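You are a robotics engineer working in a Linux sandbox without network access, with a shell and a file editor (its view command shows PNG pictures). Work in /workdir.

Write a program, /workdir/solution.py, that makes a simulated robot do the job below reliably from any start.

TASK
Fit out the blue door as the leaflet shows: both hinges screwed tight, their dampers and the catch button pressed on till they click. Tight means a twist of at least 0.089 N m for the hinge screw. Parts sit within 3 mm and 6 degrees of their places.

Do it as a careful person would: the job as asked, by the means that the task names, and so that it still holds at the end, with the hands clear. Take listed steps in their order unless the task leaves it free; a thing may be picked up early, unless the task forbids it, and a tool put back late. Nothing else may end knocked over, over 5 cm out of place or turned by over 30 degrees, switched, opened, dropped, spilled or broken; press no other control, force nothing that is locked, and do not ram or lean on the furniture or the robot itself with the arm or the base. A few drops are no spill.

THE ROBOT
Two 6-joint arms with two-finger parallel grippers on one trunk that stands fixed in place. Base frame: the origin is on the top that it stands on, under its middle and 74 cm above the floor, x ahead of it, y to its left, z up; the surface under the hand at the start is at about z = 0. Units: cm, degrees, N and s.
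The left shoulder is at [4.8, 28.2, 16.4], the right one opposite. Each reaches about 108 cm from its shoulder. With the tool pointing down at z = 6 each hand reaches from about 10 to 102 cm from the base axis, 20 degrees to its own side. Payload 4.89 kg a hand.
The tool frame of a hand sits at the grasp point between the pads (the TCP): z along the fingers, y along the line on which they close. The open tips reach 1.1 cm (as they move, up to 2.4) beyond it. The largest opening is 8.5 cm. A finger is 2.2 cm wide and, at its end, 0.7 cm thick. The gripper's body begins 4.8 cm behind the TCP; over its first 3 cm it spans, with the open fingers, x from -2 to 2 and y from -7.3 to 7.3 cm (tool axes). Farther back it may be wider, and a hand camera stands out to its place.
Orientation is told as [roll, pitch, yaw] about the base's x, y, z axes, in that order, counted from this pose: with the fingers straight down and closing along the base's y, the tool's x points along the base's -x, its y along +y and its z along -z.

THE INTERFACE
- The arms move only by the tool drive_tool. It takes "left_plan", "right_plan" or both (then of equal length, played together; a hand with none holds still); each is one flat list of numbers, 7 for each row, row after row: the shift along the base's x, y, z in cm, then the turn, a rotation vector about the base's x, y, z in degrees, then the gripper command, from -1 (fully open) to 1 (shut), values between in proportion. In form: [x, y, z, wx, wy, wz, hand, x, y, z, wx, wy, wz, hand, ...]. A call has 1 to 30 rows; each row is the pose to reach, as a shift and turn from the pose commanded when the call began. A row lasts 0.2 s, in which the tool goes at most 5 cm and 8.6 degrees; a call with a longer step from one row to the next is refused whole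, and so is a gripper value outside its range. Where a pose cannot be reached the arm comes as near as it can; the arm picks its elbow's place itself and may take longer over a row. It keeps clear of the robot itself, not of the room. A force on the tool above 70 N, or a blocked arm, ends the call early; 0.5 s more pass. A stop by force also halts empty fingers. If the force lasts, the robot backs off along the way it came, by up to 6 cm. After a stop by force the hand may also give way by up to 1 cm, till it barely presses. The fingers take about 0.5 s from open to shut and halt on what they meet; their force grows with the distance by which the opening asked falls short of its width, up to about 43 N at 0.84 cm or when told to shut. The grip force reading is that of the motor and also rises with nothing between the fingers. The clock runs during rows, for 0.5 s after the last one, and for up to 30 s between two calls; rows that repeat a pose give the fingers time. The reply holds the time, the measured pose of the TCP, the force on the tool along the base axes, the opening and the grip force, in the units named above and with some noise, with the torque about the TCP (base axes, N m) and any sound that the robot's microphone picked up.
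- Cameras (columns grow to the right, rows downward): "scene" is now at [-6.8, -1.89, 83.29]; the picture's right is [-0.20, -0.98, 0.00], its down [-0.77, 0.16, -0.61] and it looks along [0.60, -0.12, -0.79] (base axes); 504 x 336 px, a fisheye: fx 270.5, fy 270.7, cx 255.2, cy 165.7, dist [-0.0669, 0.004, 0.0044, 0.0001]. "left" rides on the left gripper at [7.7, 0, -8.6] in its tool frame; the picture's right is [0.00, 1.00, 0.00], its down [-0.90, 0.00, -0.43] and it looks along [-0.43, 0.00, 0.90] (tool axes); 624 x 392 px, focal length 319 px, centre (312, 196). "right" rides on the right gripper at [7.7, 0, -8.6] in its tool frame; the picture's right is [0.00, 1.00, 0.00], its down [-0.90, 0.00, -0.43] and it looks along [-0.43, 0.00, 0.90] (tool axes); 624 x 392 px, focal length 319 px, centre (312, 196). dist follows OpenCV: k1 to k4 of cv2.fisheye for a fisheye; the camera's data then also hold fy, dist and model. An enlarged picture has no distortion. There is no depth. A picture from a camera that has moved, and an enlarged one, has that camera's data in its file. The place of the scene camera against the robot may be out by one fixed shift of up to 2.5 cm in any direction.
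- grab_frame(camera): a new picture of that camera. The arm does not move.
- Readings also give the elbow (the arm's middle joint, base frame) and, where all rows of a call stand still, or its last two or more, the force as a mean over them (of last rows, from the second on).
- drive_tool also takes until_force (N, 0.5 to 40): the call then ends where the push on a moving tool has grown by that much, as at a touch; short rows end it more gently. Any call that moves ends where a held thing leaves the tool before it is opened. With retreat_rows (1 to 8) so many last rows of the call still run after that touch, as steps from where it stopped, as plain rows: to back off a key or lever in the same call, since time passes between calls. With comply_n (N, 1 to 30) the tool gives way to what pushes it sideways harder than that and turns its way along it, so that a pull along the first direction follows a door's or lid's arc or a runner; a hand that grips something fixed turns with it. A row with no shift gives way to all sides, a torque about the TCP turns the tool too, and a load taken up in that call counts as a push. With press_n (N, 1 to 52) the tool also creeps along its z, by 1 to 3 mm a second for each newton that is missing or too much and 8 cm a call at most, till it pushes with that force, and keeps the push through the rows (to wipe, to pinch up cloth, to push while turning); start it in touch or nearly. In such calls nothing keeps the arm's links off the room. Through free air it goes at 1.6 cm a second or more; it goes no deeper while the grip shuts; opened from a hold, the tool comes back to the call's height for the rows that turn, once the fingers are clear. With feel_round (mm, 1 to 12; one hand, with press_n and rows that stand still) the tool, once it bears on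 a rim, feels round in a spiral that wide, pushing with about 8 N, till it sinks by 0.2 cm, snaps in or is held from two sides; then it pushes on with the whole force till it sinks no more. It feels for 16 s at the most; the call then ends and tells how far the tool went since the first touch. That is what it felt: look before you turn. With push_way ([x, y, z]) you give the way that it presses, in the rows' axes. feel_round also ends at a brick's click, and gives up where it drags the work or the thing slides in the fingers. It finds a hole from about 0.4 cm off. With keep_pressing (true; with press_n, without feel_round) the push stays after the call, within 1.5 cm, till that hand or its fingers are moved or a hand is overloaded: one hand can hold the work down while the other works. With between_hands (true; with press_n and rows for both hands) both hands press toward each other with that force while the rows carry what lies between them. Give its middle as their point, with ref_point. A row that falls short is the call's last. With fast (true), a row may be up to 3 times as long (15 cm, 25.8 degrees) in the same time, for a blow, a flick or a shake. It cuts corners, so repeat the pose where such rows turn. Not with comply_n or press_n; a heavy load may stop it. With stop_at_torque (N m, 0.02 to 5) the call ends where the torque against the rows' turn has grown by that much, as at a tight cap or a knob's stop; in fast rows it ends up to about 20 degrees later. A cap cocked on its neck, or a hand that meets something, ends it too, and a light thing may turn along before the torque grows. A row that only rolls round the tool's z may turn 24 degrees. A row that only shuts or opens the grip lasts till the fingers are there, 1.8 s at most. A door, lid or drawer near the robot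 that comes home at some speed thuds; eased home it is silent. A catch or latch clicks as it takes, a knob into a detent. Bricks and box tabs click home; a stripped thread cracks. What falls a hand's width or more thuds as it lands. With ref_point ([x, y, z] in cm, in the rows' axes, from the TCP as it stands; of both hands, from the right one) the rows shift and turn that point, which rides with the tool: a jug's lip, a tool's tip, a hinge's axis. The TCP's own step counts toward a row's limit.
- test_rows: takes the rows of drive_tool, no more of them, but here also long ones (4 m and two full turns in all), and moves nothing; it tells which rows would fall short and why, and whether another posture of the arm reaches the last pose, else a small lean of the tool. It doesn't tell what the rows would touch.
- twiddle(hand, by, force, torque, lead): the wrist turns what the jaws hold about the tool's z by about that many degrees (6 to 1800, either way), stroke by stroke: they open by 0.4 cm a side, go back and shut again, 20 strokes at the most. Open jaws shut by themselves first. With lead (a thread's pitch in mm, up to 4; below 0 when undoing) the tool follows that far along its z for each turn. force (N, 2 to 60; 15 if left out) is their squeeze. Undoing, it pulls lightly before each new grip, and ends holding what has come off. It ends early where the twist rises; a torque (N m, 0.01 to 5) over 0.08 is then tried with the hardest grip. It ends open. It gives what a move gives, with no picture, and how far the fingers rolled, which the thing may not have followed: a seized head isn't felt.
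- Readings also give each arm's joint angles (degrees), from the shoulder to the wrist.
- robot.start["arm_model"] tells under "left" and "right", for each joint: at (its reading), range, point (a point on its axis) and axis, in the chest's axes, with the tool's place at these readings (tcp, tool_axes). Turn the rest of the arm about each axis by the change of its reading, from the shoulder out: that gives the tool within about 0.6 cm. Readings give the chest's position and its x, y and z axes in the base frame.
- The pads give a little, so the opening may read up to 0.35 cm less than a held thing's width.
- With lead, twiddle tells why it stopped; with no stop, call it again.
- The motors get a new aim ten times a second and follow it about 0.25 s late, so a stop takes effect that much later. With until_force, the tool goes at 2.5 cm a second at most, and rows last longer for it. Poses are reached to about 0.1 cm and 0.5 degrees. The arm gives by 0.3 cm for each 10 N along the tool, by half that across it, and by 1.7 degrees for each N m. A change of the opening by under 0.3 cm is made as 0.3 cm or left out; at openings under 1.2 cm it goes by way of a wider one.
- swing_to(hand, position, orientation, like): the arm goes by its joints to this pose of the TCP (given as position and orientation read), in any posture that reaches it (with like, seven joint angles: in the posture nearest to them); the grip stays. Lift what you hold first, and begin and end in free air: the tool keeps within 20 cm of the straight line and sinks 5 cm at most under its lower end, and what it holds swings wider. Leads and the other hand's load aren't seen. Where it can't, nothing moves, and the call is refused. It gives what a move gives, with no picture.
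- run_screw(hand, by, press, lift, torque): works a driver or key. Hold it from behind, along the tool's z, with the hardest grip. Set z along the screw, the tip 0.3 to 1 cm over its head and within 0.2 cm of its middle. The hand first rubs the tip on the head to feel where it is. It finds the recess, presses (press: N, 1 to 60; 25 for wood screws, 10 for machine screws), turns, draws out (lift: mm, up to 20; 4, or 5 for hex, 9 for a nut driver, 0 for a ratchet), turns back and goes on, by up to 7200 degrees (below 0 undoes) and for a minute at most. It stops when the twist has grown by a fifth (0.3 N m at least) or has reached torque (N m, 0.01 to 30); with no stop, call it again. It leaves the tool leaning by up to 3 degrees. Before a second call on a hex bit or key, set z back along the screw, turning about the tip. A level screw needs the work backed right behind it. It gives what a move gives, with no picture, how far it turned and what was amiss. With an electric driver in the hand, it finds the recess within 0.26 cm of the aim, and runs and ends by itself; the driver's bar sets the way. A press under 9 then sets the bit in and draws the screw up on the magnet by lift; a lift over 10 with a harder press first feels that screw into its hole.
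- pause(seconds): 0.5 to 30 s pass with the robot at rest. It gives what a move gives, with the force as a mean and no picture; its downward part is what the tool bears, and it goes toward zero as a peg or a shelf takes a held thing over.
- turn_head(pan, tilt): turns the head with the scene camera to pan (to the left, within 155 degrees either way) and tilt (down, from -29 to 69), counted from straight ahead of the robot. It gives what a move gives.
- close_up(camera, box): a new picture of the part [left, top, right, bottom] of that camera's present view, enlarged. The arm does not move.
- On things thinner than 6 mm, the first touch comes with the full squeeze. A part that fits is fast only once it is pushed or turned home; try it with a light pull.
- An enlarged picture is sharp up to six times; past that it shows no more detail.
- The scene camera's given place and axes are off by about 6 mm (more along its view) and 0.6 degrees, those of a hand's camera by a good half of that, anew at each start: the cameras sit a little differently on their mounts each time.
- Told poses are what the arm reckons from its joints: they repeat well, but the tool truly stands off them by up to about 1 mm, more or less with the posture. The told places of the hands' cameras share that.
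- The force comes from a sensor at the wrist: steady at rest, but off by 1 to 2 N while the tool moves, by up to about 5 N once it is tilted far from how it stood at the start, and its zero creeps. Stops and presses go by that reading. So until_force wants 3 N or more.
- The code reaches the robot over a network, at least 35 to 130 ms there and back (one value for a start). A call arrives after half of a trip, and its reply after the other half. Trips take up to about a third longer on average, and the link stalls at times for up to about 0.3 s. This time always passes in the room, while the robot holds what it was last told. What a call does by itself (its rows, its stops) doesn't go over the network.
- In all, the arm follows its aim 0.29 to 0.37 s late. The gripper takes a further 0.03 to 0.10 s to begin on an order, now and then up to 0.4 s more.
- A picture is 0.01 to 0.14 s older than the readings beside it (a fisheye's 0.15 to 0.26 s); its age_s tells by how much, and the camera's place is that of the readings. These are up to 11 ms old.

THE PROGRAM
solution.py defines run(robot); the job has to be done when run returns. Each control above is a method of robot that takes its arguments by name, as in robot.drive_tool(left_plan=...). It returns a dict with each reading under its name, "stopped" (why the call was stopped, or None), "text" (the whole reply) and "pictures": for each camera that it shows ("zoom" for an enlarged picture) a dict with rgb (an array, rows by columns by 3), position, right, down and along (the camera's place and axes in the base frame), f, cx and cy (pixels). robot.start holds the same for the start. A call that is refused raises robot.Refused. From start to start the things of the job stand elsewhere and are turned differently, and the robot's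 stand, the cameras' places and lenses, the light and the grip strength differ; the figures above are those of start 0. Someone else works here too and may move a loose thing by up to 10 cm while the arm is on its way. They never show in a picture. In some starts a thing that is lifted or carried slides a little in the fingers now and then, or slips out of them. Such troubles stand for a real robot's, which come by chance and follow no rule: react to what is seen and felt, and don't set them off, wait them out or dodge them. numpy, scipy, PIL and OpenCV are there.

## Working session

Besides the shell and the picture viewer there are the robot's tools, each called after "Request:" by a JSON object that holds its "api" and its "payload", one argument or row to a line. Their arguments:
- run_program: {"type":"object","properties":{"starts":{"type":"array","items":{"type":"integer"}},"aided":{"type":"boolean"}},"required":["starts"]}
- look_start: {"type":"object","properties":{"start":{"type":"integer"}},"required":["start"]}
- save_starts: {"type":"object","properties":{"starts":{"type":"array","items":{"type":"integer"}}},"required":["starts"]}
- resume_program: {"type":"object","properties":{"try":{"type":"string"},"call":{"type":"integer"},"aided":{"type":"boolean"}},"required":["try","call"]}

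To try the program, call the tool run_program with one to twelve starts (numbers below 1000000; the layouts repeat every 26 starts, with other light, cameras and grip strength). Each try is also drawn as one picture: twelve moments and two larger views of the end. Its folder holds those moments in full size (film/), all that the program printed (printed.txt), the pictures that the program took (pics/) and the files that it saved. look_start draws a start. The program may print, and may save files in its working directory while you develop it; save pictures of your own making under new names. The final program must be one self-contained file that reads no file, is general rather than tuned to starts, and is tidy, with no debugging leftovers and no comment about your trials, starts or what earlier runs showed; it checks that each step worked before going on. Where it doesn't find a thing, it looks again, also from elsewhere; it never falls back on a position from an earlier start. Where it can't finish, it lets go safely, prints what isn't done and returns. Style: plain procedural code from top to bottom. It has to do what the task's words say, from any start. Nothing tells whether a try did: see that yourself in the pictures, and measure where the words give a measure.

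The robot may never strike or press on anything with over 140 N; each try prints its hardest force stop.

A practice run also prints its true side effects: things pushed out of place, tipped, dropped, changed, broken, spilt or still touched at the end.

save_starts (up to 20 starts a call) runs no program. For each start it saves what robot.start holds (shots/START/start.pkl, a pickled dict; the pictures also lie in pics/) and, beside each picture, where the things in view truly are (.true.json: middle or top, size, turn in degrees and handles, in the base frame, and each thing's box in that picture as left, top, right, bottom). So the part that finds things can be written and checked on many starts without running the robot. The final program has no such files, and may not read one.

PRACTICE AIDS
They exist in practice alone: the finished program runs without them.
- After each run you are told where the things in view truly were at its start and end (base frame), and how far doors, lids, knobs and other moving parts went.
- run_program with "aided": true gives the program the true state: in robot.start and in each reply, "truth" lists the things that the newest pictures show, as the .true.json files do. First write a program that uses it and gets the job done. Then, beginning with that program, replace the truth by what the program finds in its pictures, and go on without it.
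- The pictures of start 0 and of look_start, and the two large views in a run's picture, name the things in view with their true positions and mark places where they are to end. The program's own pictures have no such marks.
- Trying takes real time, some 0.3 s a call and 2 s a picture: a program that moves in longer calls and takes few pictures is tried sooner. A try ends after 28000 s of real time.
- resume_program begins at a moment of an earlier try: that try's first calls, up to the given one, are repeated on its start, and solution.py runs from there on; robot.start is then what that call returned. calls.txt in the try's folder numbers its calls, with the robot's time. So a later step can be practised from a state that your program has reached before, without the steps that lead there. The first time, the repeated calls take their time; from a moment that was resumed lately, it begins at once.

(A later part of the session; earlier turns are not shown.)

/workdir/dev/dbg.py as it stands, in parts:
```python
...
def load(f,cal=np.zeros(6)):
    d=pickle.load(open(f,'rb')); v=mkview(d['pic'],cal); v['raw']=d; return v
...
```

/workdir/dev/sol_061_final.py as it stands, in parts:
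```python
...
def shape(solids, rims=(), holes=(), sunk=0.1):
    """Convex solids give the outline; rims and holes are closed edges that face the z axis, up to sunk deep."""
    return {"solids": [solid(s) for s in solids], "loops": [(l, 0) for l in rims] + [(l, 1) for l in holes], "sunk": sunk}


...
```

Request:
{"api": "run_program", "payload": {
  "starts": [312,313,318,321,323,326,329,332,333,334,335,337]
}}

```text
start 312: the program ran to its end; ended at 1964 s after 1231 calls; force stops 0; side effects: none; picture: runs/062_start312/film.png
truly, at the start (base frame, cm): top-box door middle [36.0, 0.0, 0.9], turned -90.0 degrees; concealed hinge middle [38.5, 40.8, 1.7], turned -39.0 degrees; concealed hinge middle [31.6, 23.2, 1.9], turned -20.0 degrees; hinge screw middle [43.1, -17.2, 0.4], turned 114.0 degrees; hinge screw middle [53.5, -16.6, 0.4], turned 103.0 degrees; hinge screw middle [48.1, -40.2, 1.2], turned -12.0 degrees; soft-close damper middle [50.0, 33.4, 1.4], turned 24.0 degrees; soft-close damper middle [43.4, 26.8, 1.9], turned 38.0 degrees; hinge leaflet middle [63.6, 40.4, 13.3], turned -89.0 degrees; hinge parts board middle [36.0, 29.5, 1.1], turned -90.0 degrees; screw parts board middle [36.4, -33.7, 1.0], turned -79.0 degrees; stubby screwdriver middle [30.8, -36.3, 2.6], turned -79.0 degrees
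truly, at the end (base frame, cm): top-box door middle [36.0, -0.1, 0.9], turned -91.0 degrees; concealed hinge middle [48.6, 8.2, 2.1], turned -91.0 degrees; concealed hinge middle [48.3, -8.7, 2.1], turned -90.0 degrees; hinge screw middle [45.0, -11.3, 1.6], turned -24.0 degrees; hinge screw middle [45.3, 10.9, 1.6], turned -148.0 degrees; hinge screw middle [45.2, 5.7, 1.6], turned -38.0 degrees; hinge screw middle [45.1, -6.1, 1.6], turned -135.0 degrees; soft-close damper middle [49.7, -8.7, 3.7], turned -90.0 degrees; soft-close damper middle [49.9, 8.2, 3.7], turned -90.0 degrees; catch button middle [26.8, 0.0, 1.8], turned 90.0 degrees; stubby screwdriver middle [30.8, -36.3, 2.6], turned -79.0 degrees; screw parts board middle [36.4, -33.7, 1.0], turned -79.0 degrees; hinge leaflet middle [63.6, 40.4, 13.3], turned -89.0 degrees; hinge parts board middle [36.0, 29.5, 1.1], turned -90.0 degrees
The door is fitted out.

start 313: the program ran to its end; ended at 1942 s after 1241 calls; force stops 0; side effects: none; picture: runs/062_start313/film.png
truly, at the start (base frame, cm): top-box door middle [36.5, -6.8, 0.9], turned -90.0 degrees; concealed hinge middle [21.4, 30.2, 1.7], turned 41.0 degrees; concealed hinge middle [28.0, 16.9, 1.9], turned 78.0 degrees; hinge screw middle [52.8, -19.7, 0.3], turned -6.0 degrees; soft-close damper middle [40.8, 24.3, 1.9], turned -73.0 degrees; soft-close damper middle [39.5, 16.9, 1.9], turned 111.0 degrees; hinge leaflet middle [62.7, 30.4, 13.3], turned -89.0 degrees; hinge parts board middle [33.9, 25.4, 1.1], turned -93.0 degrees; screw parts board middle [36.0, -34.5, 1.0], turned -90.0 degrees
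truly, at the end (base frame, cm): top-box door middle [36.6, -6.8, 0.9], turned -90.0 degrees; concealed hinge middle [49.2, 1.6, 2.1], turned -91.0 degrees; concealed hinge middle [49.0, -15.3, 2.1], turned -90.0 degrees; hinge screw middle [45.8, -12.7, 1.6], turned -154.0 degrees; hinge screw middle [45.9, 4.3, 1.6], turned -125.0 degrees; hinge screw middle [45.8, -0.9, 1.6], turned -97.0 degrees; hinge screw middle [45.8, -17.9, 1.6], turned 178.0 degrees; soft-close damper middle [50.5, 1.6, 3.7], turned -91.0 degrees; soft-close damper middle [50.4, -15.3, 3.7], turned -90.0 degrees; catch button middle [27.4, -6.7, 1.8], turned 99.0 degrees; stubby screwdriver middle [30.0, -36.0, 2.6], turned -90.0 degrees; screw parts board middle [36.0, -34.5, 1.0], turned -90.0 degrees; hinge leaflet middle [62.7, 30.4, 13.3], turned -89.0 degrees
The door is fitted out.

start 318: the program ran to its end; ended at 2091 s after 1223 calls; force stops 0; side effects: none; picture: runs/062_start318/film.png
truly, at the start (base frame, cm): top-box door middle [36.0, -5.0, 0.9], turned -90.0 degrees; concealed hinge middle [19.4, 29.6, 1.2], turned 120.0 degrees; concealed hinge middle [30.3, 15.9, 1.9], turned 101.0 degrees; soft-close damper middle [49.2, 28.1, 1.9], turned 85.0 degrees; soft-close damper middle [39.5, 17.2, 1.9], turned 76.0 degrees; catch button middle [43.6, -23.6, 1.0], turned -177.0 degrees; hinge leaflet middle [63.0, 36.0, 13.3], turned -90.0 degrees; hinge parts board middle [36.0, 24.5, 1.1], turned -90.0 degrees; screw parts board middle [36.6, -35.6, 1.0], turned -93.0 degrees; stubby screwdriver middle [30.5, -36.8, 2.6], turned -93.0 degrees
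truly, at the end (base frame, cm): top-box door middle [35.9, -5.3, 0.9], turned -89.0 degrees; concealed hinge middle [48.2, 3.4, 2.1], turned -88.0 degrees; concealed hinge middle [48.5, -13.6, 2.1], turned -90.0 degrees; hinge screw middle [45.2, -16.2, 1.6], turned 166.0 degrees; hinge screw middle [45.2, -11.0, 1.6], turned -149.0 degrees; soft-close damper middle [49.8, -13.6, 3.7], turned -90.0 degrees; soft-close damper middle [49.6, 3.5, 3.7], turned -88.0 degrees; catch button middle [26.7, -5.4, 1.8], turned 134.0 degrees; stubby screwdriver middle [30.5, -36.8, 2.6], turned -93.0 degrees; screw parts board middle [36.6, -35.6, 1.0], turned -93.0 degrees; hinge leaflet middle [63.0, 36.0, 13.3], turned -90.0 degrees
The door is fitted out.

start 321: the program ran to its end; ended at 2059 s after 1298 calls; force stops 0; side effects: none; picture: runs/062_start321/film.png
truly, at the start (base frame, cm): top-box door middle [28.2, -0.4, 0.9], turned -93.0 degrees; concealed hinge middle [37.4, 39.2, 1.9], turned -105.0 degrees; concealed hinge middle [26.6, 23.4, 2.1], turned 81.0 degrees; hinge screw middle [57.5, -26.3, 0.3], turned 101.0 degrees; soft-close damper middle [41.6, 30.9, 1.9], turned -44.0 degrees; soft-close damper middle [35.2, 27.2, 1.9], turned -25.0 degrees; hinge leaflet middle [56.5, 42.0, 13.3], turned -90.0 degrees; screw parts board middle [31.0, -30.7, 1.0], turned -93.0 degrees; stubby screwdriver middle [25.0, -31.9, 2.6], turned -93.0 degrees; hinge parts board middle [30.1, 29.3, 1.1], turned -93.0 degrees
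truly, at the end (base frame, cm): top-box door middle [28.0, -0.5, 0.9], turned -94.0 degrees; concealed hinge middle [39.9, -9.8, 2.1], turned -93.0 degrees; concealed hinge middle [41.1, 7.2, 2.1], turned -94.0 degrees; hinge screw middle [36.5, -12.2, 1.6], turned 120.0 degrees; hinge screw middle [36.8, -7.0, 1.6], turned 2.0 degrees; hinge screw middle [37.6, 4.8, 1.6], turned -54.0 degrees; soft-close damper middle [42.4, 7.1, 3.7], turned -94.0 degrees; soft-close damper middle [41.2, -9.9, 3.7], turned -94.0 degrees; catch button middle [18.8, 0.1, 1.8], turned 79.0 degrees; hinge leaflet middle [56.5, 42.0, 13.3], turned -90.0 degrees; stubby screwdriver middle [25.0, -31.9, 2.6], turned -93.0 degrees; screw parts board middle [31.0, -30.7, 1.0], turned -93.0 degrees; hinge parts board middle [30.1, 29.3, 1.1], turned -93.0 degrees
The door is fitted out.

start 323: the program ran to its end; ended at 1912 s after 1128 calls; force stops 0; side effects: none; picture: runs/062_start323/film.png
truly, at the start (base frame, cm): top-box door middle [33.2, -0.8, 0.9], turned -94.0 degrees; concealed hinge middle [28.1, 39.5, 1.9], turned 72.0 degrees; concealed hinge middle [26.1, 25.3, 2.2], turned 40.0 degrees; hinge screw middle [49.4, -24.6, 1.2], turned -44.0 degrees; hinge screw middle [47.4, -41.7, 0.4], turned 102.0 degrees; soft-close damper middle [51.3, 15.6, 1.0], turned -65.0 degrees; soft-close damper middle [38.2, 26.9, 1.9], turned -91.0 degrees; hinge leaflet middle [63.0, 43.1, 13.3], turned -92.0 degrees; screw parts board middle [36.0, -29.5, 1.0], turned -90.0 degrees; stubby screwdriver middle [30.0, -31.0, 2.6], turned -90.0 degrees; hinge parts board middle [31.2, 31.8, 1.1], turned -91.0 degrees
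truly, at the end (base frame, cm): top-box door middle [33.3, -0.9, 0.9], turned -95.0 degrees; concealed hinge middle [45.0, -10.3, 2.1], turned -94.0 degrees; concealed hinge middle [46.4, 6.6, 2.1], turned -95.0 degrees; hinge screw middle [42.0, -7.5, 1.6], turned -124.0 degrees; hinge screw middle [41.6, -12.6, 1.6], turned -43.0 degrees; soft-close damper middle [47.8, 6.5, 3.7], turned -94.0 degrees; soft-close damper middle [46.3, -10.4, 3.7], turned -95.0 degrees; catch button middle [24.1, -0.1, 1.8], turned 141.0 degrees; hinge leaflet middle [63.0, 43.1, 13.3], turned -92.0 degrees; stubby screwdriver middle [30.0, -31.0, 2.6], turned -90.0 degrees; hinge parts board middle [31.2, 31.8, 1.1], turned -91.0 degrees; screw parts board middle [36.0, -29.5, 1.0], turned -90.0 degrees
The door is fitted out.

start 326: the program ran to its end; ended at 2209 s after 1340 calls; force stops 0; side effects: none; picture: runs/062_start326/film.png
truly, at the start (base frame, cm): top-box door middle [36.1, 5.5, 0.9], turned -88.0 degrees; concealed hinge middle [30.5, 29.6, 2.4], turned -83.0 degrees; soft-close damper middle [38.5, 36.7, 1.9], turned -76.0 degrees; soft-close damper middle [45.3, 26.5, 1.9], turned 180.0 degrees; hinge leaflet middle [61.3, 41.4, 13.3], turned -88.0 degrees; screw parts board middle [36.0, -24.5, 1.0], turned -90.0 degrees; stubby screwdriver middle [30.0, -26.0, 2.6], turned -90.0 degrees; hinge parts board middle [34.7, 35.0, 1.1], turned -83.0 degrees
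truly, at the end (base frame, cm): top-box door middle [35.9, 5.5, 0.9], turned -87.0 degrees; concealed hinge middle [48.8, -2.3, 2.1], turned -86.0 degrees; concealed hinge middle [47.9, 14.6, 2.1], turned -87.0 degrees; hinge screw middle [45.7, -5.1, 1.6], turned -89.0 degrees; hinge screw middle [45.4, 0.1, 1.6], turned -151.0 degrees; soft-close damper middle [49.3, 14.7, 3.7], turned -86.0 degrees; soft-close damper middle [50.1, -2.2, 3.7], turned -86.0 degrees; catch button middle [26.8, 5.0, 1.8], turned 12.0 degrees; hinge leaflet middle [61.3, 41.4, 13.3], turned -88.0 degrees; hinge parts board middle [34.7, 35.0, 1.1], turned -83.0 degrees; stubby screwdriver middle [30.0, -26.0, 2.6], turned -90.0 degrees
The door is fitted out.

start 329: the program ran to its end; ended at 2062 s after 1168 calls; force stops 0; side effects: none; picture: runs/062_start329/film.png
truly, at the start (base frame, cm): top-box door middle [33.0, 5.7, 0.9], turned -91.0 degrees; concealed hinge middle [38.1, 47.0, 1.2], turned -91.0 degrees; concealed hinge middle [31.3, 33.5, 1.9], turned -94.0 degrees; hinge screw middle [50.0, -18.5, 0.3], turned -36.0 degrees; soft-close damper middle [48.5, 25.7, 1.9], turned -165.0 degrees; soft-close damper middle [39.2, 23.7, 1.4], turned 98.0 degrees; catch button middle [41.6, -22.7, 1.9], turned 165.0 degrees; hinge leaflet middle [62.1, 48.7, 13.3], turned -89.0 degrees; hinge parts board middle [36.0, 34.5, 1.1], turned -90.0 degrees; screw parts board middle [35.6, -26.0, 1.0], turned -90.0 degrees; stubby screwdriver middle [29.6, -27.5, 2.6], turned -90.0 degrees
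truly, at the end (base frame, cm): top-box door middle [33.0, 5.9, 0.9], turned -91.0 degrees; concealed hinge middle [45.7, 14.1, 2.1], turned -91.0 degrees; concealed hinge middle [45.2, -2.9, 2.1], turned -91.0 degrees; hinge screw middle [42.0, -0.2, 1.6], turned -80.0 degrees; hinge screw middle [41.9, -5.4, 1.6], turned 159.0 degrees; soft-close damper middle [47.0, 14.1, 3.7], turned -90.0 degrees; soft-close damper middle [46.6, -3.0, 3.7], turned -91.0 degrees; catch button middle [23.8, 6.1, 1.8], turned 74.0 degrees; hinge leaflet middle [62.1, 48.7, 13.3], turned -89.0 degrees; hinge parts board middle [36.0, 34.5, 1.1], turned -90.0 degrees; stubby screwdriver middle [29.6, -27.5, 2.6], turned -90.0 degrees; screw parts board middle [35.6, -26.0, 1.0], turned -90.0 degrees
The door is fitted out.

start 332: the program ran to its end; ended at 1928 s after 1166 calls; force stops 0; side effects: none; picture: runs/062_start332/film.png
truly, at the start (base frame, cm): top-box door middle [34.3, -4.4, 0.9], turned -90.0 degrees; concealed hinge middle [23.5, 29.3, 1.6], turned -83.0 degrees; concealed hinge middle [31.8, 16.9, 2.2], turned 72.0 degrees; hinge screw middle [45.3, -22.1, 0.9], turned 77.0 degrees; soft-close damper middle [41.9, 25.2, 1.9], turned 21.0 degrees; soft-close damper middle [43.1, 19.7, 1.9], turned -90.0 degrees; hinge leaflet middle [62.4, 37.6, 13.3], turned -88.0 degrees; hinge parts board middle [36.0, 24.5, 1.1], turned -90.0 degrees; screw parts board middle [36.0, -34.5, 1.0], turned -90.0 degrees; stubby screwdriver middle [30.0, -36.0, 2.6], turned -90.0 degrees
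truly, at the end (base frame, cm): top-box door middle [34.2, -4.4, 0.9], turned -90.0 degrees; concealed hinge middle [46.8, -12.8, 2.1], turned -89.0 degrees; concealed hinge middle [46.7, 4.2, 2.1], turned -90.0 degrees; hinge screw middle [43.4, -10.2, 1.6], turned -9.0 degrees; hinge screw middle [43.5, -15.4, 1.6], turned -48.0 degrees; soft-close damper middle [48.1, -12.7, 3.7], turned -89.0 degrees; soft-close damper middle [48.0, 4.2, 3.7], turned -90.0 degrees; catch button middle [25.0, -4.4, 1.8], turned -85.0 degrees; stubby screwdriver middle [30.0, -36.3, 2.6], turned -91.0 degrees; screw parts board middle [36.0, -34.9, 1.0], turned -91.0 degrees; hinge leaflet middle [62.4, 37.6, 13.3], turned -88.0 degrees
The door is fitted out.

start 333: the program ran to its end; ended at 2108 s after 1275 calls; force stops 0; side effects: none; picture: runs/062_start333/film.png
truly, at the start (base frame, cm): top-box door middle [36.0, 0.0, 0.9], turned -90.0 degrees; concealed hinge middle [24.7, 42.0, 1.7], turned 61.0 degrees; concealed hinge middle [30.8, 26.1, 2.2], turned 80.0 degrees; soft-close damper middle [54.1, 13.4, 1.0], turned 21.0 degrees; soft-close damper middle [32.1, 18.7, 1.4], turned -76.0 degrees; hinge leaflet middle [60.5, 42.5, 13.3], turned -93.0 degrees; hinge parts board middle [32.8, 30.3, 1.1], turned -93.0 degrees; screw parts board middle [36.4, -30.3, 1.0], turned -87.0 degrees
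truly, at the end (base frame, cm): top-box door middle [36.1, 0.1, 0.9], turned -90.0 degrees; concealed hinge middle [48.6, 8.6, 2.1], turned -90.0 degrees; concealed hinge middle [48.6, -8.5, 2.1], turned -90.0 degrees; hinge screw middle [45.3, 6.0, 1.6], turned -99.0 degrees; hinge screw middle [45.3, -11.0, 1.6], turned -56.0 degrees; hinge screw middle [45.3, 11.2, 1.6], turned -176.0 degrees; hinge screw middle [45.3, -5.8, 1.6], turned -122.0 degrees; soft-close damper middle [49.9, 8.6, 3.7], turned -90.0 degrees; soft-close damper middle [49.9, -8.5, 3.7], turned -90.0 degrees; catch button middle [26.9, 0.1, 1.8], turned -174.0 degrees; hinge leaflet middle [60.5, 42.5, 13.3], turned -93.0 degrees; stubby screwdriver middle [30.5, -32.1, 2.6], turned -87.0 degrees; screw parts board middle [36.4, -30.3, 1.0], turned -87.0 degrees; hinge parts board middle [32.8, 30.3, 1.1], turned -93.0 degrees
The door is fitted out.

start 334: the program ran to its end; ended at 1882 s after 1091 calls; force stops 0; side effects: none; picture: runs/062_start334/film.png
truly, at the start (base frame, cm): top-box door middle [36.0, -5.0, 0.9], turned -90.0 degrees; concealed hinge middle [38.9, 38.3, 1.3], turned 3.0 degrees; concealed hinge middle [25.3, 15.4, 1.7], turned 90.0 degrees; hinge screw middle [57.1, -24.0, 0.4], turned -44.0 degrees; soft-close damper middle [48.1, 24.2, 1.9], turned 130.0 degrees; soft-close damper middle [40.1, 16.7, 1.9], turned 93.0 degrees; hinge leaflet middle [62.6, 36.2, 13.3], turned -88.0 degrees; screw parts board middle [36.0, -34.5, 1.0], turned -90.0 degrees; hinge parts board middle [36.0, 24.5, 1.1], turned -90.0 degrees; stubby screwdriver middle [30.0, -36.0, 2.6], turned -90.0 degrees
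truly, at the end (base frame, cm): top-box door middle [36.0, -4.8, 0.9], turned -90.0 degrees; concealed hinge middle [48.4, 3.8, 2.1], turned -89.0 degrees; concealed hinge middle [48.5, -13.3, 2.1], turned -90.0 degrees; hinge screw middle [45.2, -10.7, 1.6], turned -156.0 degrees; hinge screw middle [45.2, -15.9, 1.6], turned -57.0 degrees; hinge screw middle [45.1, 6.3, 1.6], turned 158.0 degrees; soft-close damper middle [49.8, -13.3, 3.7], turned -90.0 degrees; soft-close damper middle [49.7, 3.8, 3.7], turned -88.0 degrees; catch button middle [26.8, -4.8, 1.8], turned -94.0 degrees; stubby screwdriver middle [30.0, -36.0, 2.6], turned -90.0 degrees; screw parts board middle [36.0, -34.5, 1.0], turned -90.0 degrees; hinge leaflet middle [62.6, 36.2, 13.3], turned -88.0 degrees
The door is fitted out.

start 335: the program ran to its end; ended at 2100 s after 1278 calls; force stops 0; side effects: none; picture: runs/062_start335/film.png
truly, at the start (base frame, cm): top-box door middle [31.7, -11.0, 0.9], turned -90.0 degrees; concealed hinge middle [34.0, 23.9, 1.9], turned -143.0 degrees; concealed hinge middle [32.0, 13.4, 2.4], turned -82.0 degrees; hinge screw middle [41.3, -33.8, 1.2], turned 31.0 degrees; hinge screw middle [50.5, -41.0, 0.4], turned 79.0 degrees; hinge screw middle [41.4, -46.1, 1.2], turned 23.0 degrees; soft-close damper middle [49.2, 24.1, 1.4], turned -148.0 degrees; soft-close damper middle [45.2, 10.0, 1.9], turned -147.0 degrees; hinge leaflet middle [62.7, 28.0, 13.3], turned -90.0 degrees; screw parts board middle [35.2, -40.0, 1.0], turned -88.0 degrees; stubby screwdriver middle [29.3, -41.7, 2.6], turned -88.0 degrees; hinge parts board middle [36.0, 18.9, 1.1], turned -82.0 degrees
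truly, at the end (base frame, cm): top-box door middle [31.6, -11.0, 0.9], turned -90.0 degrees; concealed hinge middle [44.1, -19.7, 2.1], turned -91.0 degrees; concealed hinge middle [44.2, -2.6, 2.1], turned -90.0 degrees; hinge screw middle [40.8, -17.0, 1.6], turned 6.0 degrees; hinge screw middle [40.7, -22.2, 1.6], turned -55.0 degrees; soft-close damper middle [45.4, -19.7, 3.7], turned -91.0 degrees; soft-close damper middle [45.5, -2.6, 3.7], turned -90.0 degrees; catch button middle [22.4, -10.9, 1.8], turned -174.0 degrees; stubby screwdriver middle [29.3, -41.7, 2.6], turned -88.0 degrees; screw parts board middle [35.2, -40.0, 1.0], turned -88.0 degrees
The door is fitted out.

start 337: the program ran to its end; ended at 2325 s after 1420 calls; force stops 0; side effects: none; picture: runs/062_start337/film.png
truly, at the start (base frame, cm): top-box door middle [28.0, -0.8, 0.9], turned -89.0 degrees; concealed hinge middle [23.9, 43.2, 1.2], turned -64.0 degrees; concealed hinge middle [32.5, 26.1, 1.9], turned 80.0 degrees; soft-close damper middle [43.6, 29.2, 1.9], turned 37.0 degrees; soft-close damper middle [39.9, 18.3, 1.9], turned -15.0 degrees; hinge leaflet middle [58.3, 38.3, 13.3], turned -89.0 degrees; hinge parts board middle [30.5, 29.8, 1.1], turned -92.0 degrees
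truly, at the end (base frame, cm): top-box door middle [28.1, -0.6, 0.9], turned -89.0 degrees; concealed hinge middle [40.4, 8.1, 2.1], turned -89.0 degrees; concealed hinge middle [40.6, -9.0, 2.1], turned -89.0 degrees; hinge screw middle [37.4, -11.6, 1.6], turned -85.0 degrees; hinge screw middle [37.3, -6.4, 1.6], turned 156.0 degrees; soft-close damper middle [41.9, -9.0, 3.7], turned -89.0 degrees; soft-close damper middle [41.8, 8.1, 3.7], turned -89.0 degrees; catch button middle [18.9, -0.7, 1.8], turned 79.0 degrees; hinge leaflet middle [58.3, 38.3, 13.3], turned -89.0 degrees; stubby screwdriver middle [24.9, -31.2, 2.6], turned -90.0 degrees; screw parts board middle [30.9, -29.8, 1.0], turned -91.0 degrees; hinge parts board middle [30.5, 29.8, 1.1], turned -92.0 degrees
The door is fitted out.
```

```bash
cd /workdir; cmp solution.py dev/sol_061_final.py && echo same; ls runs/062_start337 | head; python3 - <<'EOF'
import json,glob,os,numpy as np
r='/workdir/runs/062_start337'
fs=sorted(glob.glob(r+'/pics/*_zoom.json'),key=lambda f:int(os.path.basename(f).split('_')[0]))
print(len(fs))
for f in fs[-75:]:
    j=json.load(open(f)); p=np.array(j['position']); a=np.array(j['along'])
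    R=np.c_[j['right'],j['down'],j['along']]
    import cv2
    im=cv2.imread(f[:-5]+'.png'); h,w=im.shape[:2]
    ray=R@np.array([(w/2-j['cx'])/j['f'],(h/2-j['cy'])/j['f'],1])
    print(os.path.basename(f)[:-10],'f%d'%j['f'],'z%.0f'%p[2],(p+ray*(2.5-p[2])/ray[2])[:2].round(0),end=' | ')
EOF
```

```text
same
calls.txt
film
film.png
pics
printed.txt
solution.py
274
799 f881 z20 [38. 10.] | 800 f319 z20 [42.  3.] | 839 f935 z20 [37. 11.] | 842 f927 z20 [37. 11.] | 845 f855 z20 [37. 10.] | 846 f319 z20 [38.  1.] | 926 f953 z20 [37.  5.] | 929 f893 z20 [37.  5.] | 933 f874 z20 [37.  5.] | 934 f319 z20 [41. -3.] | 977 f941 z20 [37.  5.] | 980 f851 z20 [37.  5.] | 983 f918 z20 [37.  5.] | 984 f319 z20 [42.  0.] | 1059 f875 z20 [37. -6.] | 1062 f948 z20 [37. -6.] | 1065 f875 z20 [37. -6.] | 1066 f319 z20 [ 42. -14.] | 1109 f907 z20 [38. -6.] | 1112 f855 z20 [37. -6.] | 1116 f940 z20 [38. -6.] | 1117 f319 z20 [ 41. -11.] | 1190 f948 z20 [ 37. -11.] | 1193 f887 z20 [ 37. -11.] | 1196 f869 z20 [ 37. -12.] | 1197 f319 z20 [ 46. -12.] | 1240 f910 z20 [ 38. -11.] | 1243 f851 z20 [ 37. -11.] | 1246 f940 z20 [ 38. -12.] | 1247 f319 z20 [ 41. -16.] | 1320 f1070 z20 [40. 19.] | 1323 f1170 z20 [40. 18.] | 1326 f1107 z20 [40. 19.] | 1330 f948 z15 [40. 18.] | 1337 f574 z18 [43.  8.] | 1338 f319 z18 [46.  8.] | 1339 f807 z18 [49.  8.] | 1347 f926 z22 [41.  7.] | 1350 f857 z22 [42.  8.] | 1353 f927 z21 [42.  8.] | 1354 f319 z21 [46.  3.] | 1366 f926 z22 [41.  7.] | 1369 f859 z22 [42.  8.] | 1372 f926 z21 [42.  8.] | 1373 f319 z21 [46.  3.] | 1376 f1186 z20 [44. 29.] | 1380 f1098 z20 [43. 29.] | 1383 f1077 z20 [44. 29.] | 1388 f948 z15 [44. 29.] | 1396 f571 z18 [43. -9.] | 1397 f319 z18 [46. -9.] | 1398 f802 z18 [49. -9.] | 1406 f875 z21 [ 42. -10.] | 1409 f953 z22 [43. -9.] | 1412 f877 z21 [42.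 -9.] | 1413 f319 z21 [ 47. -17.] | 1423 f931 z22 [ 42. -10.] | 1426 f857 z22 [42. -9.] | 1429 f927 z21 [42. -9.] | 1430 f319 z21 [ 46. -14.] | 1436 f1422 z20 [ 30. -27.] | 1439 f1533 z20 [ 30. -27.] | 1442 f1533 z20 [ 30. -27.] | 1446 f1277 z16 [ 30. -27.] | 1454 f539 z17 [19. -1.] | 1455 f319 z17 [19. -4.] | 1456 f1095 z17 [19. -6.] | 1464 f920 z20 [19. -1.] | 1467 f855 z20 [19. -1.] | 1470 f940 z20 [19. -1.] | 1471 f319 z20 [21. -6.] | 1482 f934 z20 [19. -0.] | 1485 f944 z20 [18. -1.] | 1488 f857 z20 [18. -1.] | 1489 f319 z20 [28. -3.] | 
```

```bash
cd /workdir && cat > dev/endsheet.py <<'EOF'
import json,glob,os,sys,cv2,numpy as np
tiles=[]
for r in sorted(glob.glob('/workdir/runs/06[12]_start*')):
    fs=sorted(glob.glob(r+'/pics/*_zoom.json'),key=lambda f:int(os.path.basename(f).split('_')[0]))
    info=[]
    for f in fs:
        j=json.load(open(f)); p=np.array(j['position']); R=np.c_[j['right'],j['down'],j['along']]
        ray=R@np.array([(312-j['cx'])/j['f'],(196-j['cy'])/j['f'],1])
        info.append(dict(n=int(os.path.basename(f).split('_')[0]),f=j['f'],p=p,R=R,c=np.array([j['cx'],j['cy']]),at=p+ray*(3.7-p[2])/ray[2],file=f[:-5]+'.png'))
    high=[v['n'] for v in info if v['p'][2]>44]
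    groups=[n for i,n in enumerate(high) if i==0 or n-high[i-1]>25]
    # the checks of the pressed dampers: triples from about 21.5 cm up, just before a wide picture
    checks=[info[i-3:i] for i,v in enumerate(info) if i>3 and v['f']<330 and all(800<w['f']<1000 and 20.9<w['p'][2]<23.5 for w in info[i-3:i]) and v['n']>0.8*info[-1]['n']]
    last=checks[-1]; y=np.mean([w['at'][1] for w in last])
    other=[c for c in checks if abs(np.mean([w['at'][1] for w in c])-y)>8][-1]
    print(os.path.basename(r),'overviews at calls',groups,'checks',other[0]['n'],last[0]['n'])
    row=[]
    for c in (other,last):
        at=np.mean([w['at'] for w in c],0)
        def inside(w):
            pts=(at+np.array([[-4.6,2.6,-1.5],[-4.6,-2.6,-1.5]])-w['p'])@w['R']; uv=pts[:,:2]/pts[:,2:]*w['f']+w['c']
            return np.minimum(uv,np.array([624,392])-uv).min()
        w=max(c,key=inside); im=cv2.resize(cv2.imread(w['file']),(400,251),interpolation=cv2.INTER_AREA)
        cv2.putText(im,os.path.basename(r)[9:]+' #%d'%w['n'],(4,16),0,0.5,(0,255,255),1); row.append(im)
    tiles.append(np.hstack(row))
tiles.append(np.zeros_like(tiles[0]))
rows=[np.hstack(tiles[i:i+2]) for i in range(0,len(tiles)-1,2)]
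cv2.imwrite('/tmp/end_a.png',np.vstack(rows[:4])); cv2.imwrite('/tmp/end_b.png',np.vstack(rows[4:]))
EOF
python3 dev/endsheet.py
```

```text
061_start305 overviews at calls [8, 553, 959, 1333] checks 1243 1298
062_start312 overviews at calls [8, 1196] checks 1078 1161
062_start313 overviews at calls [8, 465, 1089] checks 1184 1240
062_start318 overviews at calls [8] checks 1133 1200
062_start321 overviews at calls [8, 284] checks 1242 1300
062_start323 overviews at calls [8] checks 1070 1126
062_start326 overviews at calls [8, 397, 655] checks 1288 1342
062_start329 overviews at calls [8] checks 1086 1169
062_start332 overviews at calls [8] checks 1162 1223Traceback (most recent call last):
  File "/workdir/dev/endsheet.py", line 14, in <module>
    last=checks[-1]; y=np.mean([w['at'][1] for w in last])
         ~~~~~~^^^^
IndexError: list index out of range
```

```bash
cd /workdir && python3 - <<'EOF'
import json,glob,os,numpy as np
r='/workdir/runs/062_start333'
fs=sorted(glob.glob(r+'/pics/*_zoom.json'),key=lambda f:int(os.path.basename(f).split('_')[0]))
for f in fs[-48:]:
    j=json.load(open(f)); p=np.array(j['position']); R=np.c_[j['right'],j['down'],j['along']]
    ray=R@np.array([(312-j['cx'])/j['f'],(196-j['cy'])/j['f'],1])
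    print(os.path.basename(f)[:-10],'f%d'%j['f'],'z%.1f'%p[2],(p+ray*(3.7-p[2])/ray[2])[:2].round(0),end=' | ')
EOF
sed -i "s/all(800<w\['f'\]<1000 and 20.9<w\['p'\]\[2\]<23.5/all(750<w['f']<1100 and 20.9<w['p'][2]<24/; s/v\['f'\]<330/v['f']<350/" dev/endsheet.py; echo; python3 dev/endsheet.py | tail -4
```

```text
1152 f1101 z18.1 [53. 12.] | 1155 f1095 z18.1 [56. 12.] | 1160 f1001 z15.5 [54. 13.] | 1168 f622 z19.3 [51.  9.] | 1169 f319 z19.3 [53.  9.] | 1170 f851 z19.3 [55.  9.] | 1178 f862 z21.1 [51.  8.] | 1181 f905 z21.2 [50.  8.] | 1184 f941 z20.7 [50.  8.] | 1185 f319 z20.7 [52.  3.] | 1196 f927 z21.3 [50.  8.] | 1199 f855 z21.0 [50.  8.] | 1202 f926 z20.8 [50.  8.] | 1203 f319 z20.8 [54.  3.] | 1206 f1181 z18.9 [32. 19.] | 1209 f1098 z18.5 [31. 17.] | 1213 f1095 z18.5 [34. 17.] | 1217 f978 z14.6 [32. 20.] | 1232 f1186 z20.4 [32.  6.] | 1235 f1107 z19.9 [31.  5.] | 1238 f1095 z19.9 [33.  5.] | 1242 f985 z16.2 [32.  6.] | 1249 f594 z18.2 [51. -8.] | 1250 f319 z18.2 [53. -8.] | 1251 f844 z18.2 [56. -8.] | 1259 f862 z21.0 [51. -9.] | 1262 f901 z21.2 [50. -9.] | 1265 f875 z20.8 [51. -9.] | 1266 f319 z20.8 [ 55. -16.] | 1276 f926 z21.3 [50. -9.] | 1279 f855 z21.0 [50. -9.] | 1282 f926 z20.8 [50. -9.] | 1283 f319 z20.8 [ 54. -14.] | 1290 f1413 z19.6 [ 35. -28.] | 1293 f1544 z19.7 [ 34. -29.] | 1296 f1533 z19.6 [ 36. -29.] | 1300 f1311 z15.7 [ 34. -29.] | 1307 f556 z16.9 [27.  0.] | 1308 f319 z16.9 [27. -2.] | 1309 f1127 z16.9 [27. -5.] | 1317 f922 z19.8 [27.  1.] | 1320 f851 z19.6 [26. -0.] | 1323 f926 z19.6 [27. -1.] | 1324 f319 z19.6 [31. -5.] | 1335 f920 z19.6 [28.  1.] | 1338 f848 z19.6 [26.  0.] | 1341 f926 z19.8 [28. -1.] | 1342 f319 z19.8 [31.  5.] | 
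062_start323 overviews at calls [8] checks 1070 1126
062_start326 overviews at calls [8, 397, 655] checks 1288 1342
062_start329 overviews at calls [8] checks 1086 1169
062_start332 overviews at calls [8] checks 1162 1223Traceback (most recent call last):
  File "/workdir/dev/endsheet.py", line 14, in <module>
    last=checks[-1]; y=np.mean([w['at'][1] for w in last])
         ~~~~~~^^^^
IndexError: list index out of range
```

```bash
cd /workdir && sed -i "s/20.9<w\['p'\]\[2\]<24/0.7<w['p'][2]-info[-1]['p'][2]<4/" dev/endsheet.py && python3 dev/endsheet.py
```

```text
061_start305 overviews at calls [8, 553, 959, 1333] checks 1243 1298
062_start312 overviews at calls [8, 1196] checks 1078 1161
062_start313 overviews at calls [8, 465, 1089] checks 1184 1240
062_start318 overviews at calls [8] checks 1133 1200
062_start321 overviews at calls [8, 284] checks 1242 1300
062_start323 overviews at calls [8] checks 1070 1126
062_start326 overviews at calls [8, 397, 655] checks 1288 1342
062_start329 overviews at calls [8] checks 1086 1169
062_start332 overviews at calls [8] checks 1104 1162
062_start333 overviews at calls [8, 451] checks 1196 1276
062_start334 overviews at calls [8] checks 1032 1089
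062_start335 overviews at calls [8, 344] checks 1198 1280
062_start337 overviews at calls [8, 267, 602, 683] checks 1366 1423
```

View /tmp/end_a.png

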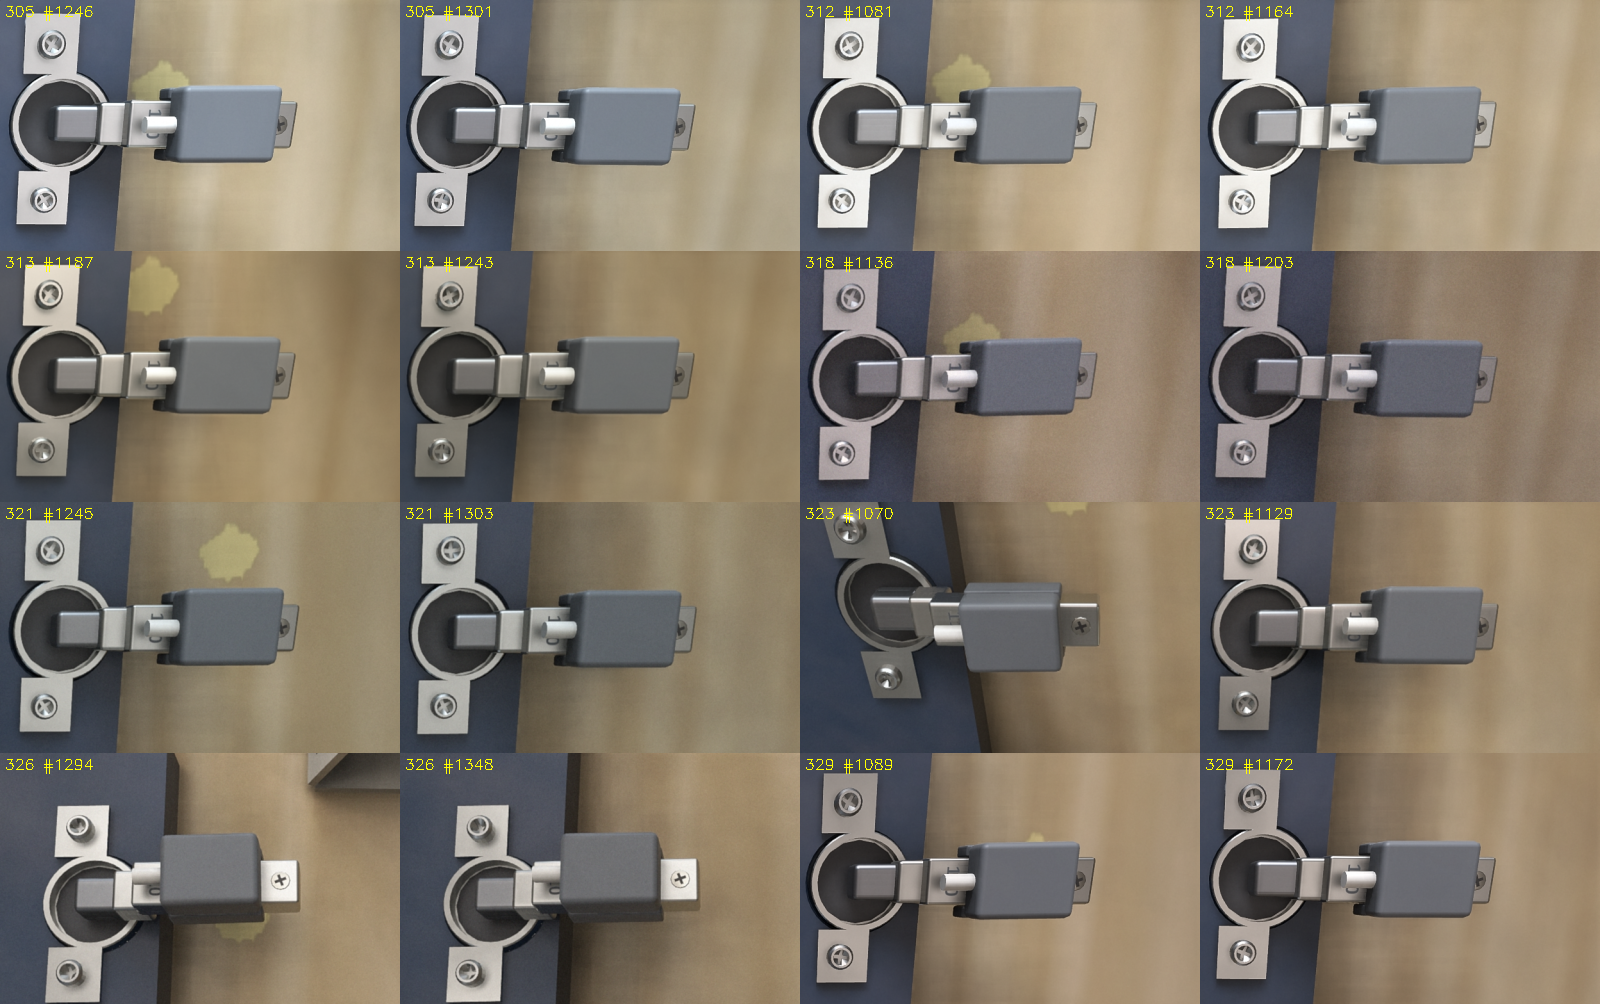

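View /tmp/end_b.png

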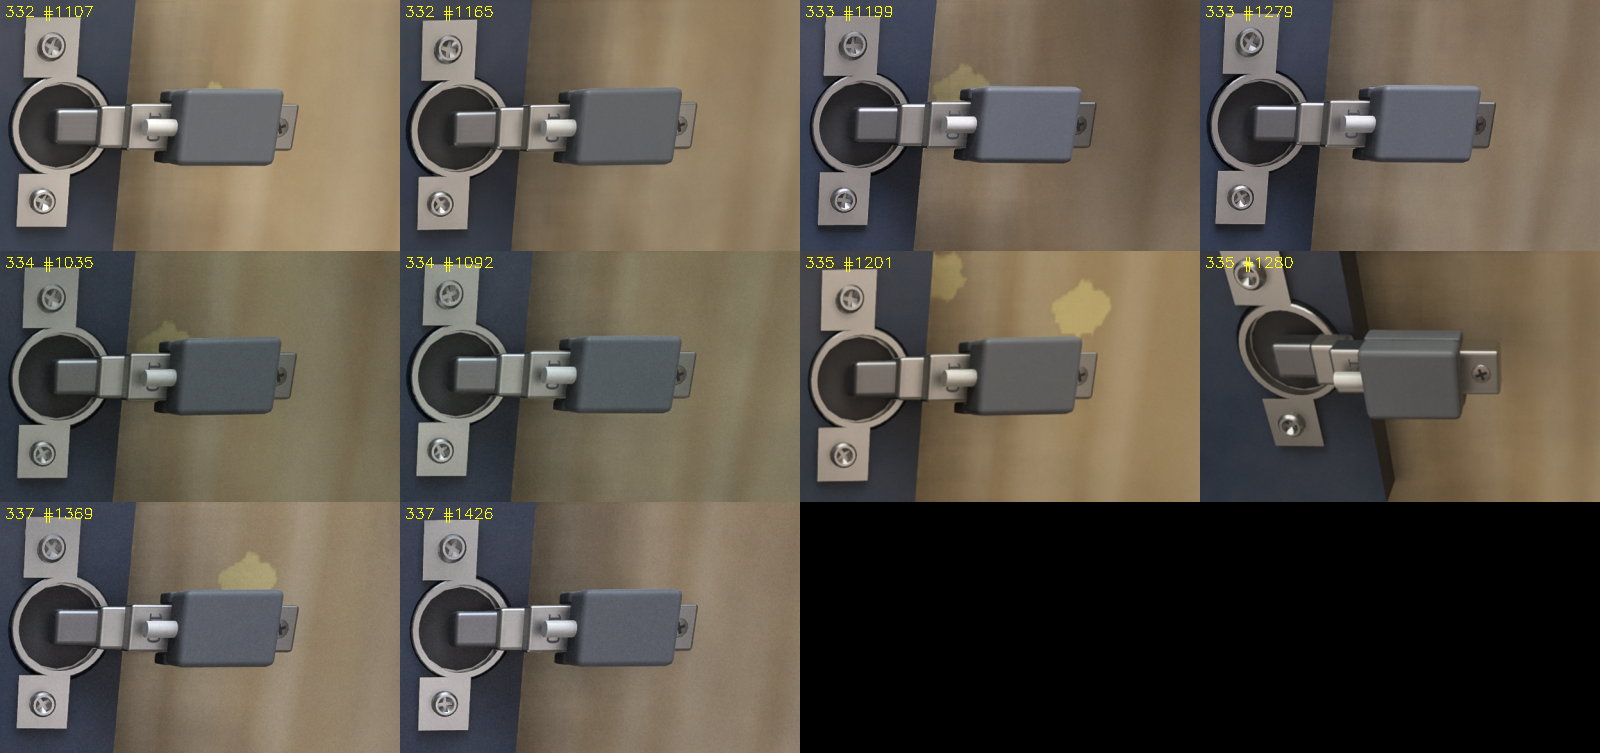

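```bash
cd /workdir && cat > dev/lostsheet.py <<'EOF'
import json,glob,os,cv2,numpy as np
tiles=[]
for r in sorted(glob.glob('/workdir/runs/06[12]_start*')):
    fs=sorted(glob.glob(r+'/pics/*_zoom.json'),key=lambda f:int(os.path.basename(f).split('_')[0]))
    info=[(int(os.path.basename(f).split('_')[0]),json.load(open(f)),f[:-5]+'.png') for f in fs]
    lastn=0
    for i,(n,j,f) in enumerate(info):
        if j['position'][2]>44:
            if lastn and n-lastn>25:
                row=[]
                for m,k,g in info[i-3:i]:
                    im=cv2.resize(cv2.imread(g),(266,167),interpolation=cv2.INTER_AREA)
                    cv2.putText(im,'%s #%d z%.0f (over %d)'%(os.path.basename(r)[9:],m,k['position'][2],n),(4,14),0,0.45,(0,255,255),1); row.append(im)
                tiles.append(np.hstack(row+[np.zeros((167,6,3),np.uint8)]))
            lastn=n
print(len(tiles))
cv2.imwrite('/tmp/lost.png',np.vstack([np.hstack(tiles[i:i+2]) for i in range(0,len(tiles)-1,2)]))
EOF
python3 dev/lostsheet.py; python3 - <<'EOF'
import numpy as np
# door x,y,yaw; hinges (x,y,yaw); dampers (x,y,yaw); button, as told at the end of each try
D={305:((31.2,-.1,-90),[(43.6,8.5,-90),(43.8,-8.5,-90)],[(44.9,8.5,-89),(45.1,-8.5,-90)],(22.0,-.1)),
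312:((36,-.1,-91),[(48.6,8.2,-91),(48.3,-8.7,-90)],[(49.7,-8.7,-90),(49.9,8.2,-90)],(26.8,0)),
313:((36.6,-6.8,-90),[(49.2,1.6,-91),(49,-15.3,-90)],[(50.5,1.6,-91),(50.4,-15.3,-90)],(27.4,-6.7)),
318:((35.9,-5.3,-89),[(48.2,3.4,-88),(48.5,-13.6,-90)],[(49.8,-13.6,-90),(49.6,3.5,-88)],(26.7,-5.4)),
321:((28,-.5,-94),[(39.9,-9.8,-93),(41.1,7.2,-94)],[(42.4,7.1,-94),(41.2,-9.9,-94)],(18.8,.1)),
323:((33.3,-.9,-95),[(45,-10.3,-94),(46.4,6.6,-95)],[(47.8,6.5,-94),(46.3,-10.4,-95)],(24.1,-.1)),
326:((35.9,5.5,-87),[(48.8,-2.3,-86),(47.9,14.6,-87)],[(49.3,14.7,-86),(50.1,-2.2,-86)],(26.8,5)),
329:((33,5.9,-91),[(45.7,14.1,-91),(45.2,-2.9,-91)],[(47,14.1,-90),(46.6,-3,-91)],(23.8,6.1)),
332:((34.2,-4.4,-90),[(46.8,-12.8,-89),(46.7,4.2,-90)],[(48.1,-12.7,-89),(48,4.2,-90)],(25,-4.4)),
333:((36.1,.1,-90),[(48.6,8.6,-90),(48.6,-8.5,-90)],[(49.9,8.6,-90),(49.9,-8.5,-90)],(26.9,.1)),
334:((36,-4.8,-90),[(48.4,3.8,-89),(48.5,-13.3,-90)],[(49.8,-13.3,-90),(49.7,3.8,-88)],(26.8,-4.8)),
335:((31.6,-11,-90),[(44.1,-19.7,-91),(44.2,-2.6,-90)],[(45.4,-19.7,-91),(45.5,-2.6,-90)],(22.4,-10.9)),
337:((28.1,-.6,-89),[(40.4,8.1,-89),(40.6,-9,-89)],[(41.9,-9,-89),(41.8,8.1,-89)],(18.9,-.7))}
for s,(d,hs,ds,b) in D.items():
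    a=np.radians(d[2]+90); R=np.array([[np.cos(a),np.sin(a)],[-np.sin(a),np.cos(a)]]); loc=lambda p:R@(np.array(p[:2])-d[:2])
    e=[np.hypot(loc(p)[0]-x,abs(loc(p)[1])-8.5) for ps,x in ((hs,12.47),(ds,13.8)) for p in ps]+[np.linalg.norm(loc(b)-[-9.2,0])]
    print(s,'worst %.1f mm %d deg'%(10*max(e),max(abs(p[2]-d[2]) for p in hs+ds)),end=' | ')
EOF
```

```text
14
305 worst 1.6 mm 1 deg | 312 worst 1.5 mm 1 deg | 313 worst 1.6 mm 1 deg | 318 worst 0.8 mm 1 deg | 321 worst 1.1 mm 1 deg | 323 worst 1.7 mm 1 deg | 326 worst 0.9 mm 1 deg | 329 worst 1.7 mm 1 deg | 332 worst 2.2 mm 1 deg | 333 worst 1.0 mm 0 deg | 334 worst 1.4 mm 2 deg | 335 worst 2.0 mm 1 deg | 337 worst 2.0 mm 0 deg | 
```

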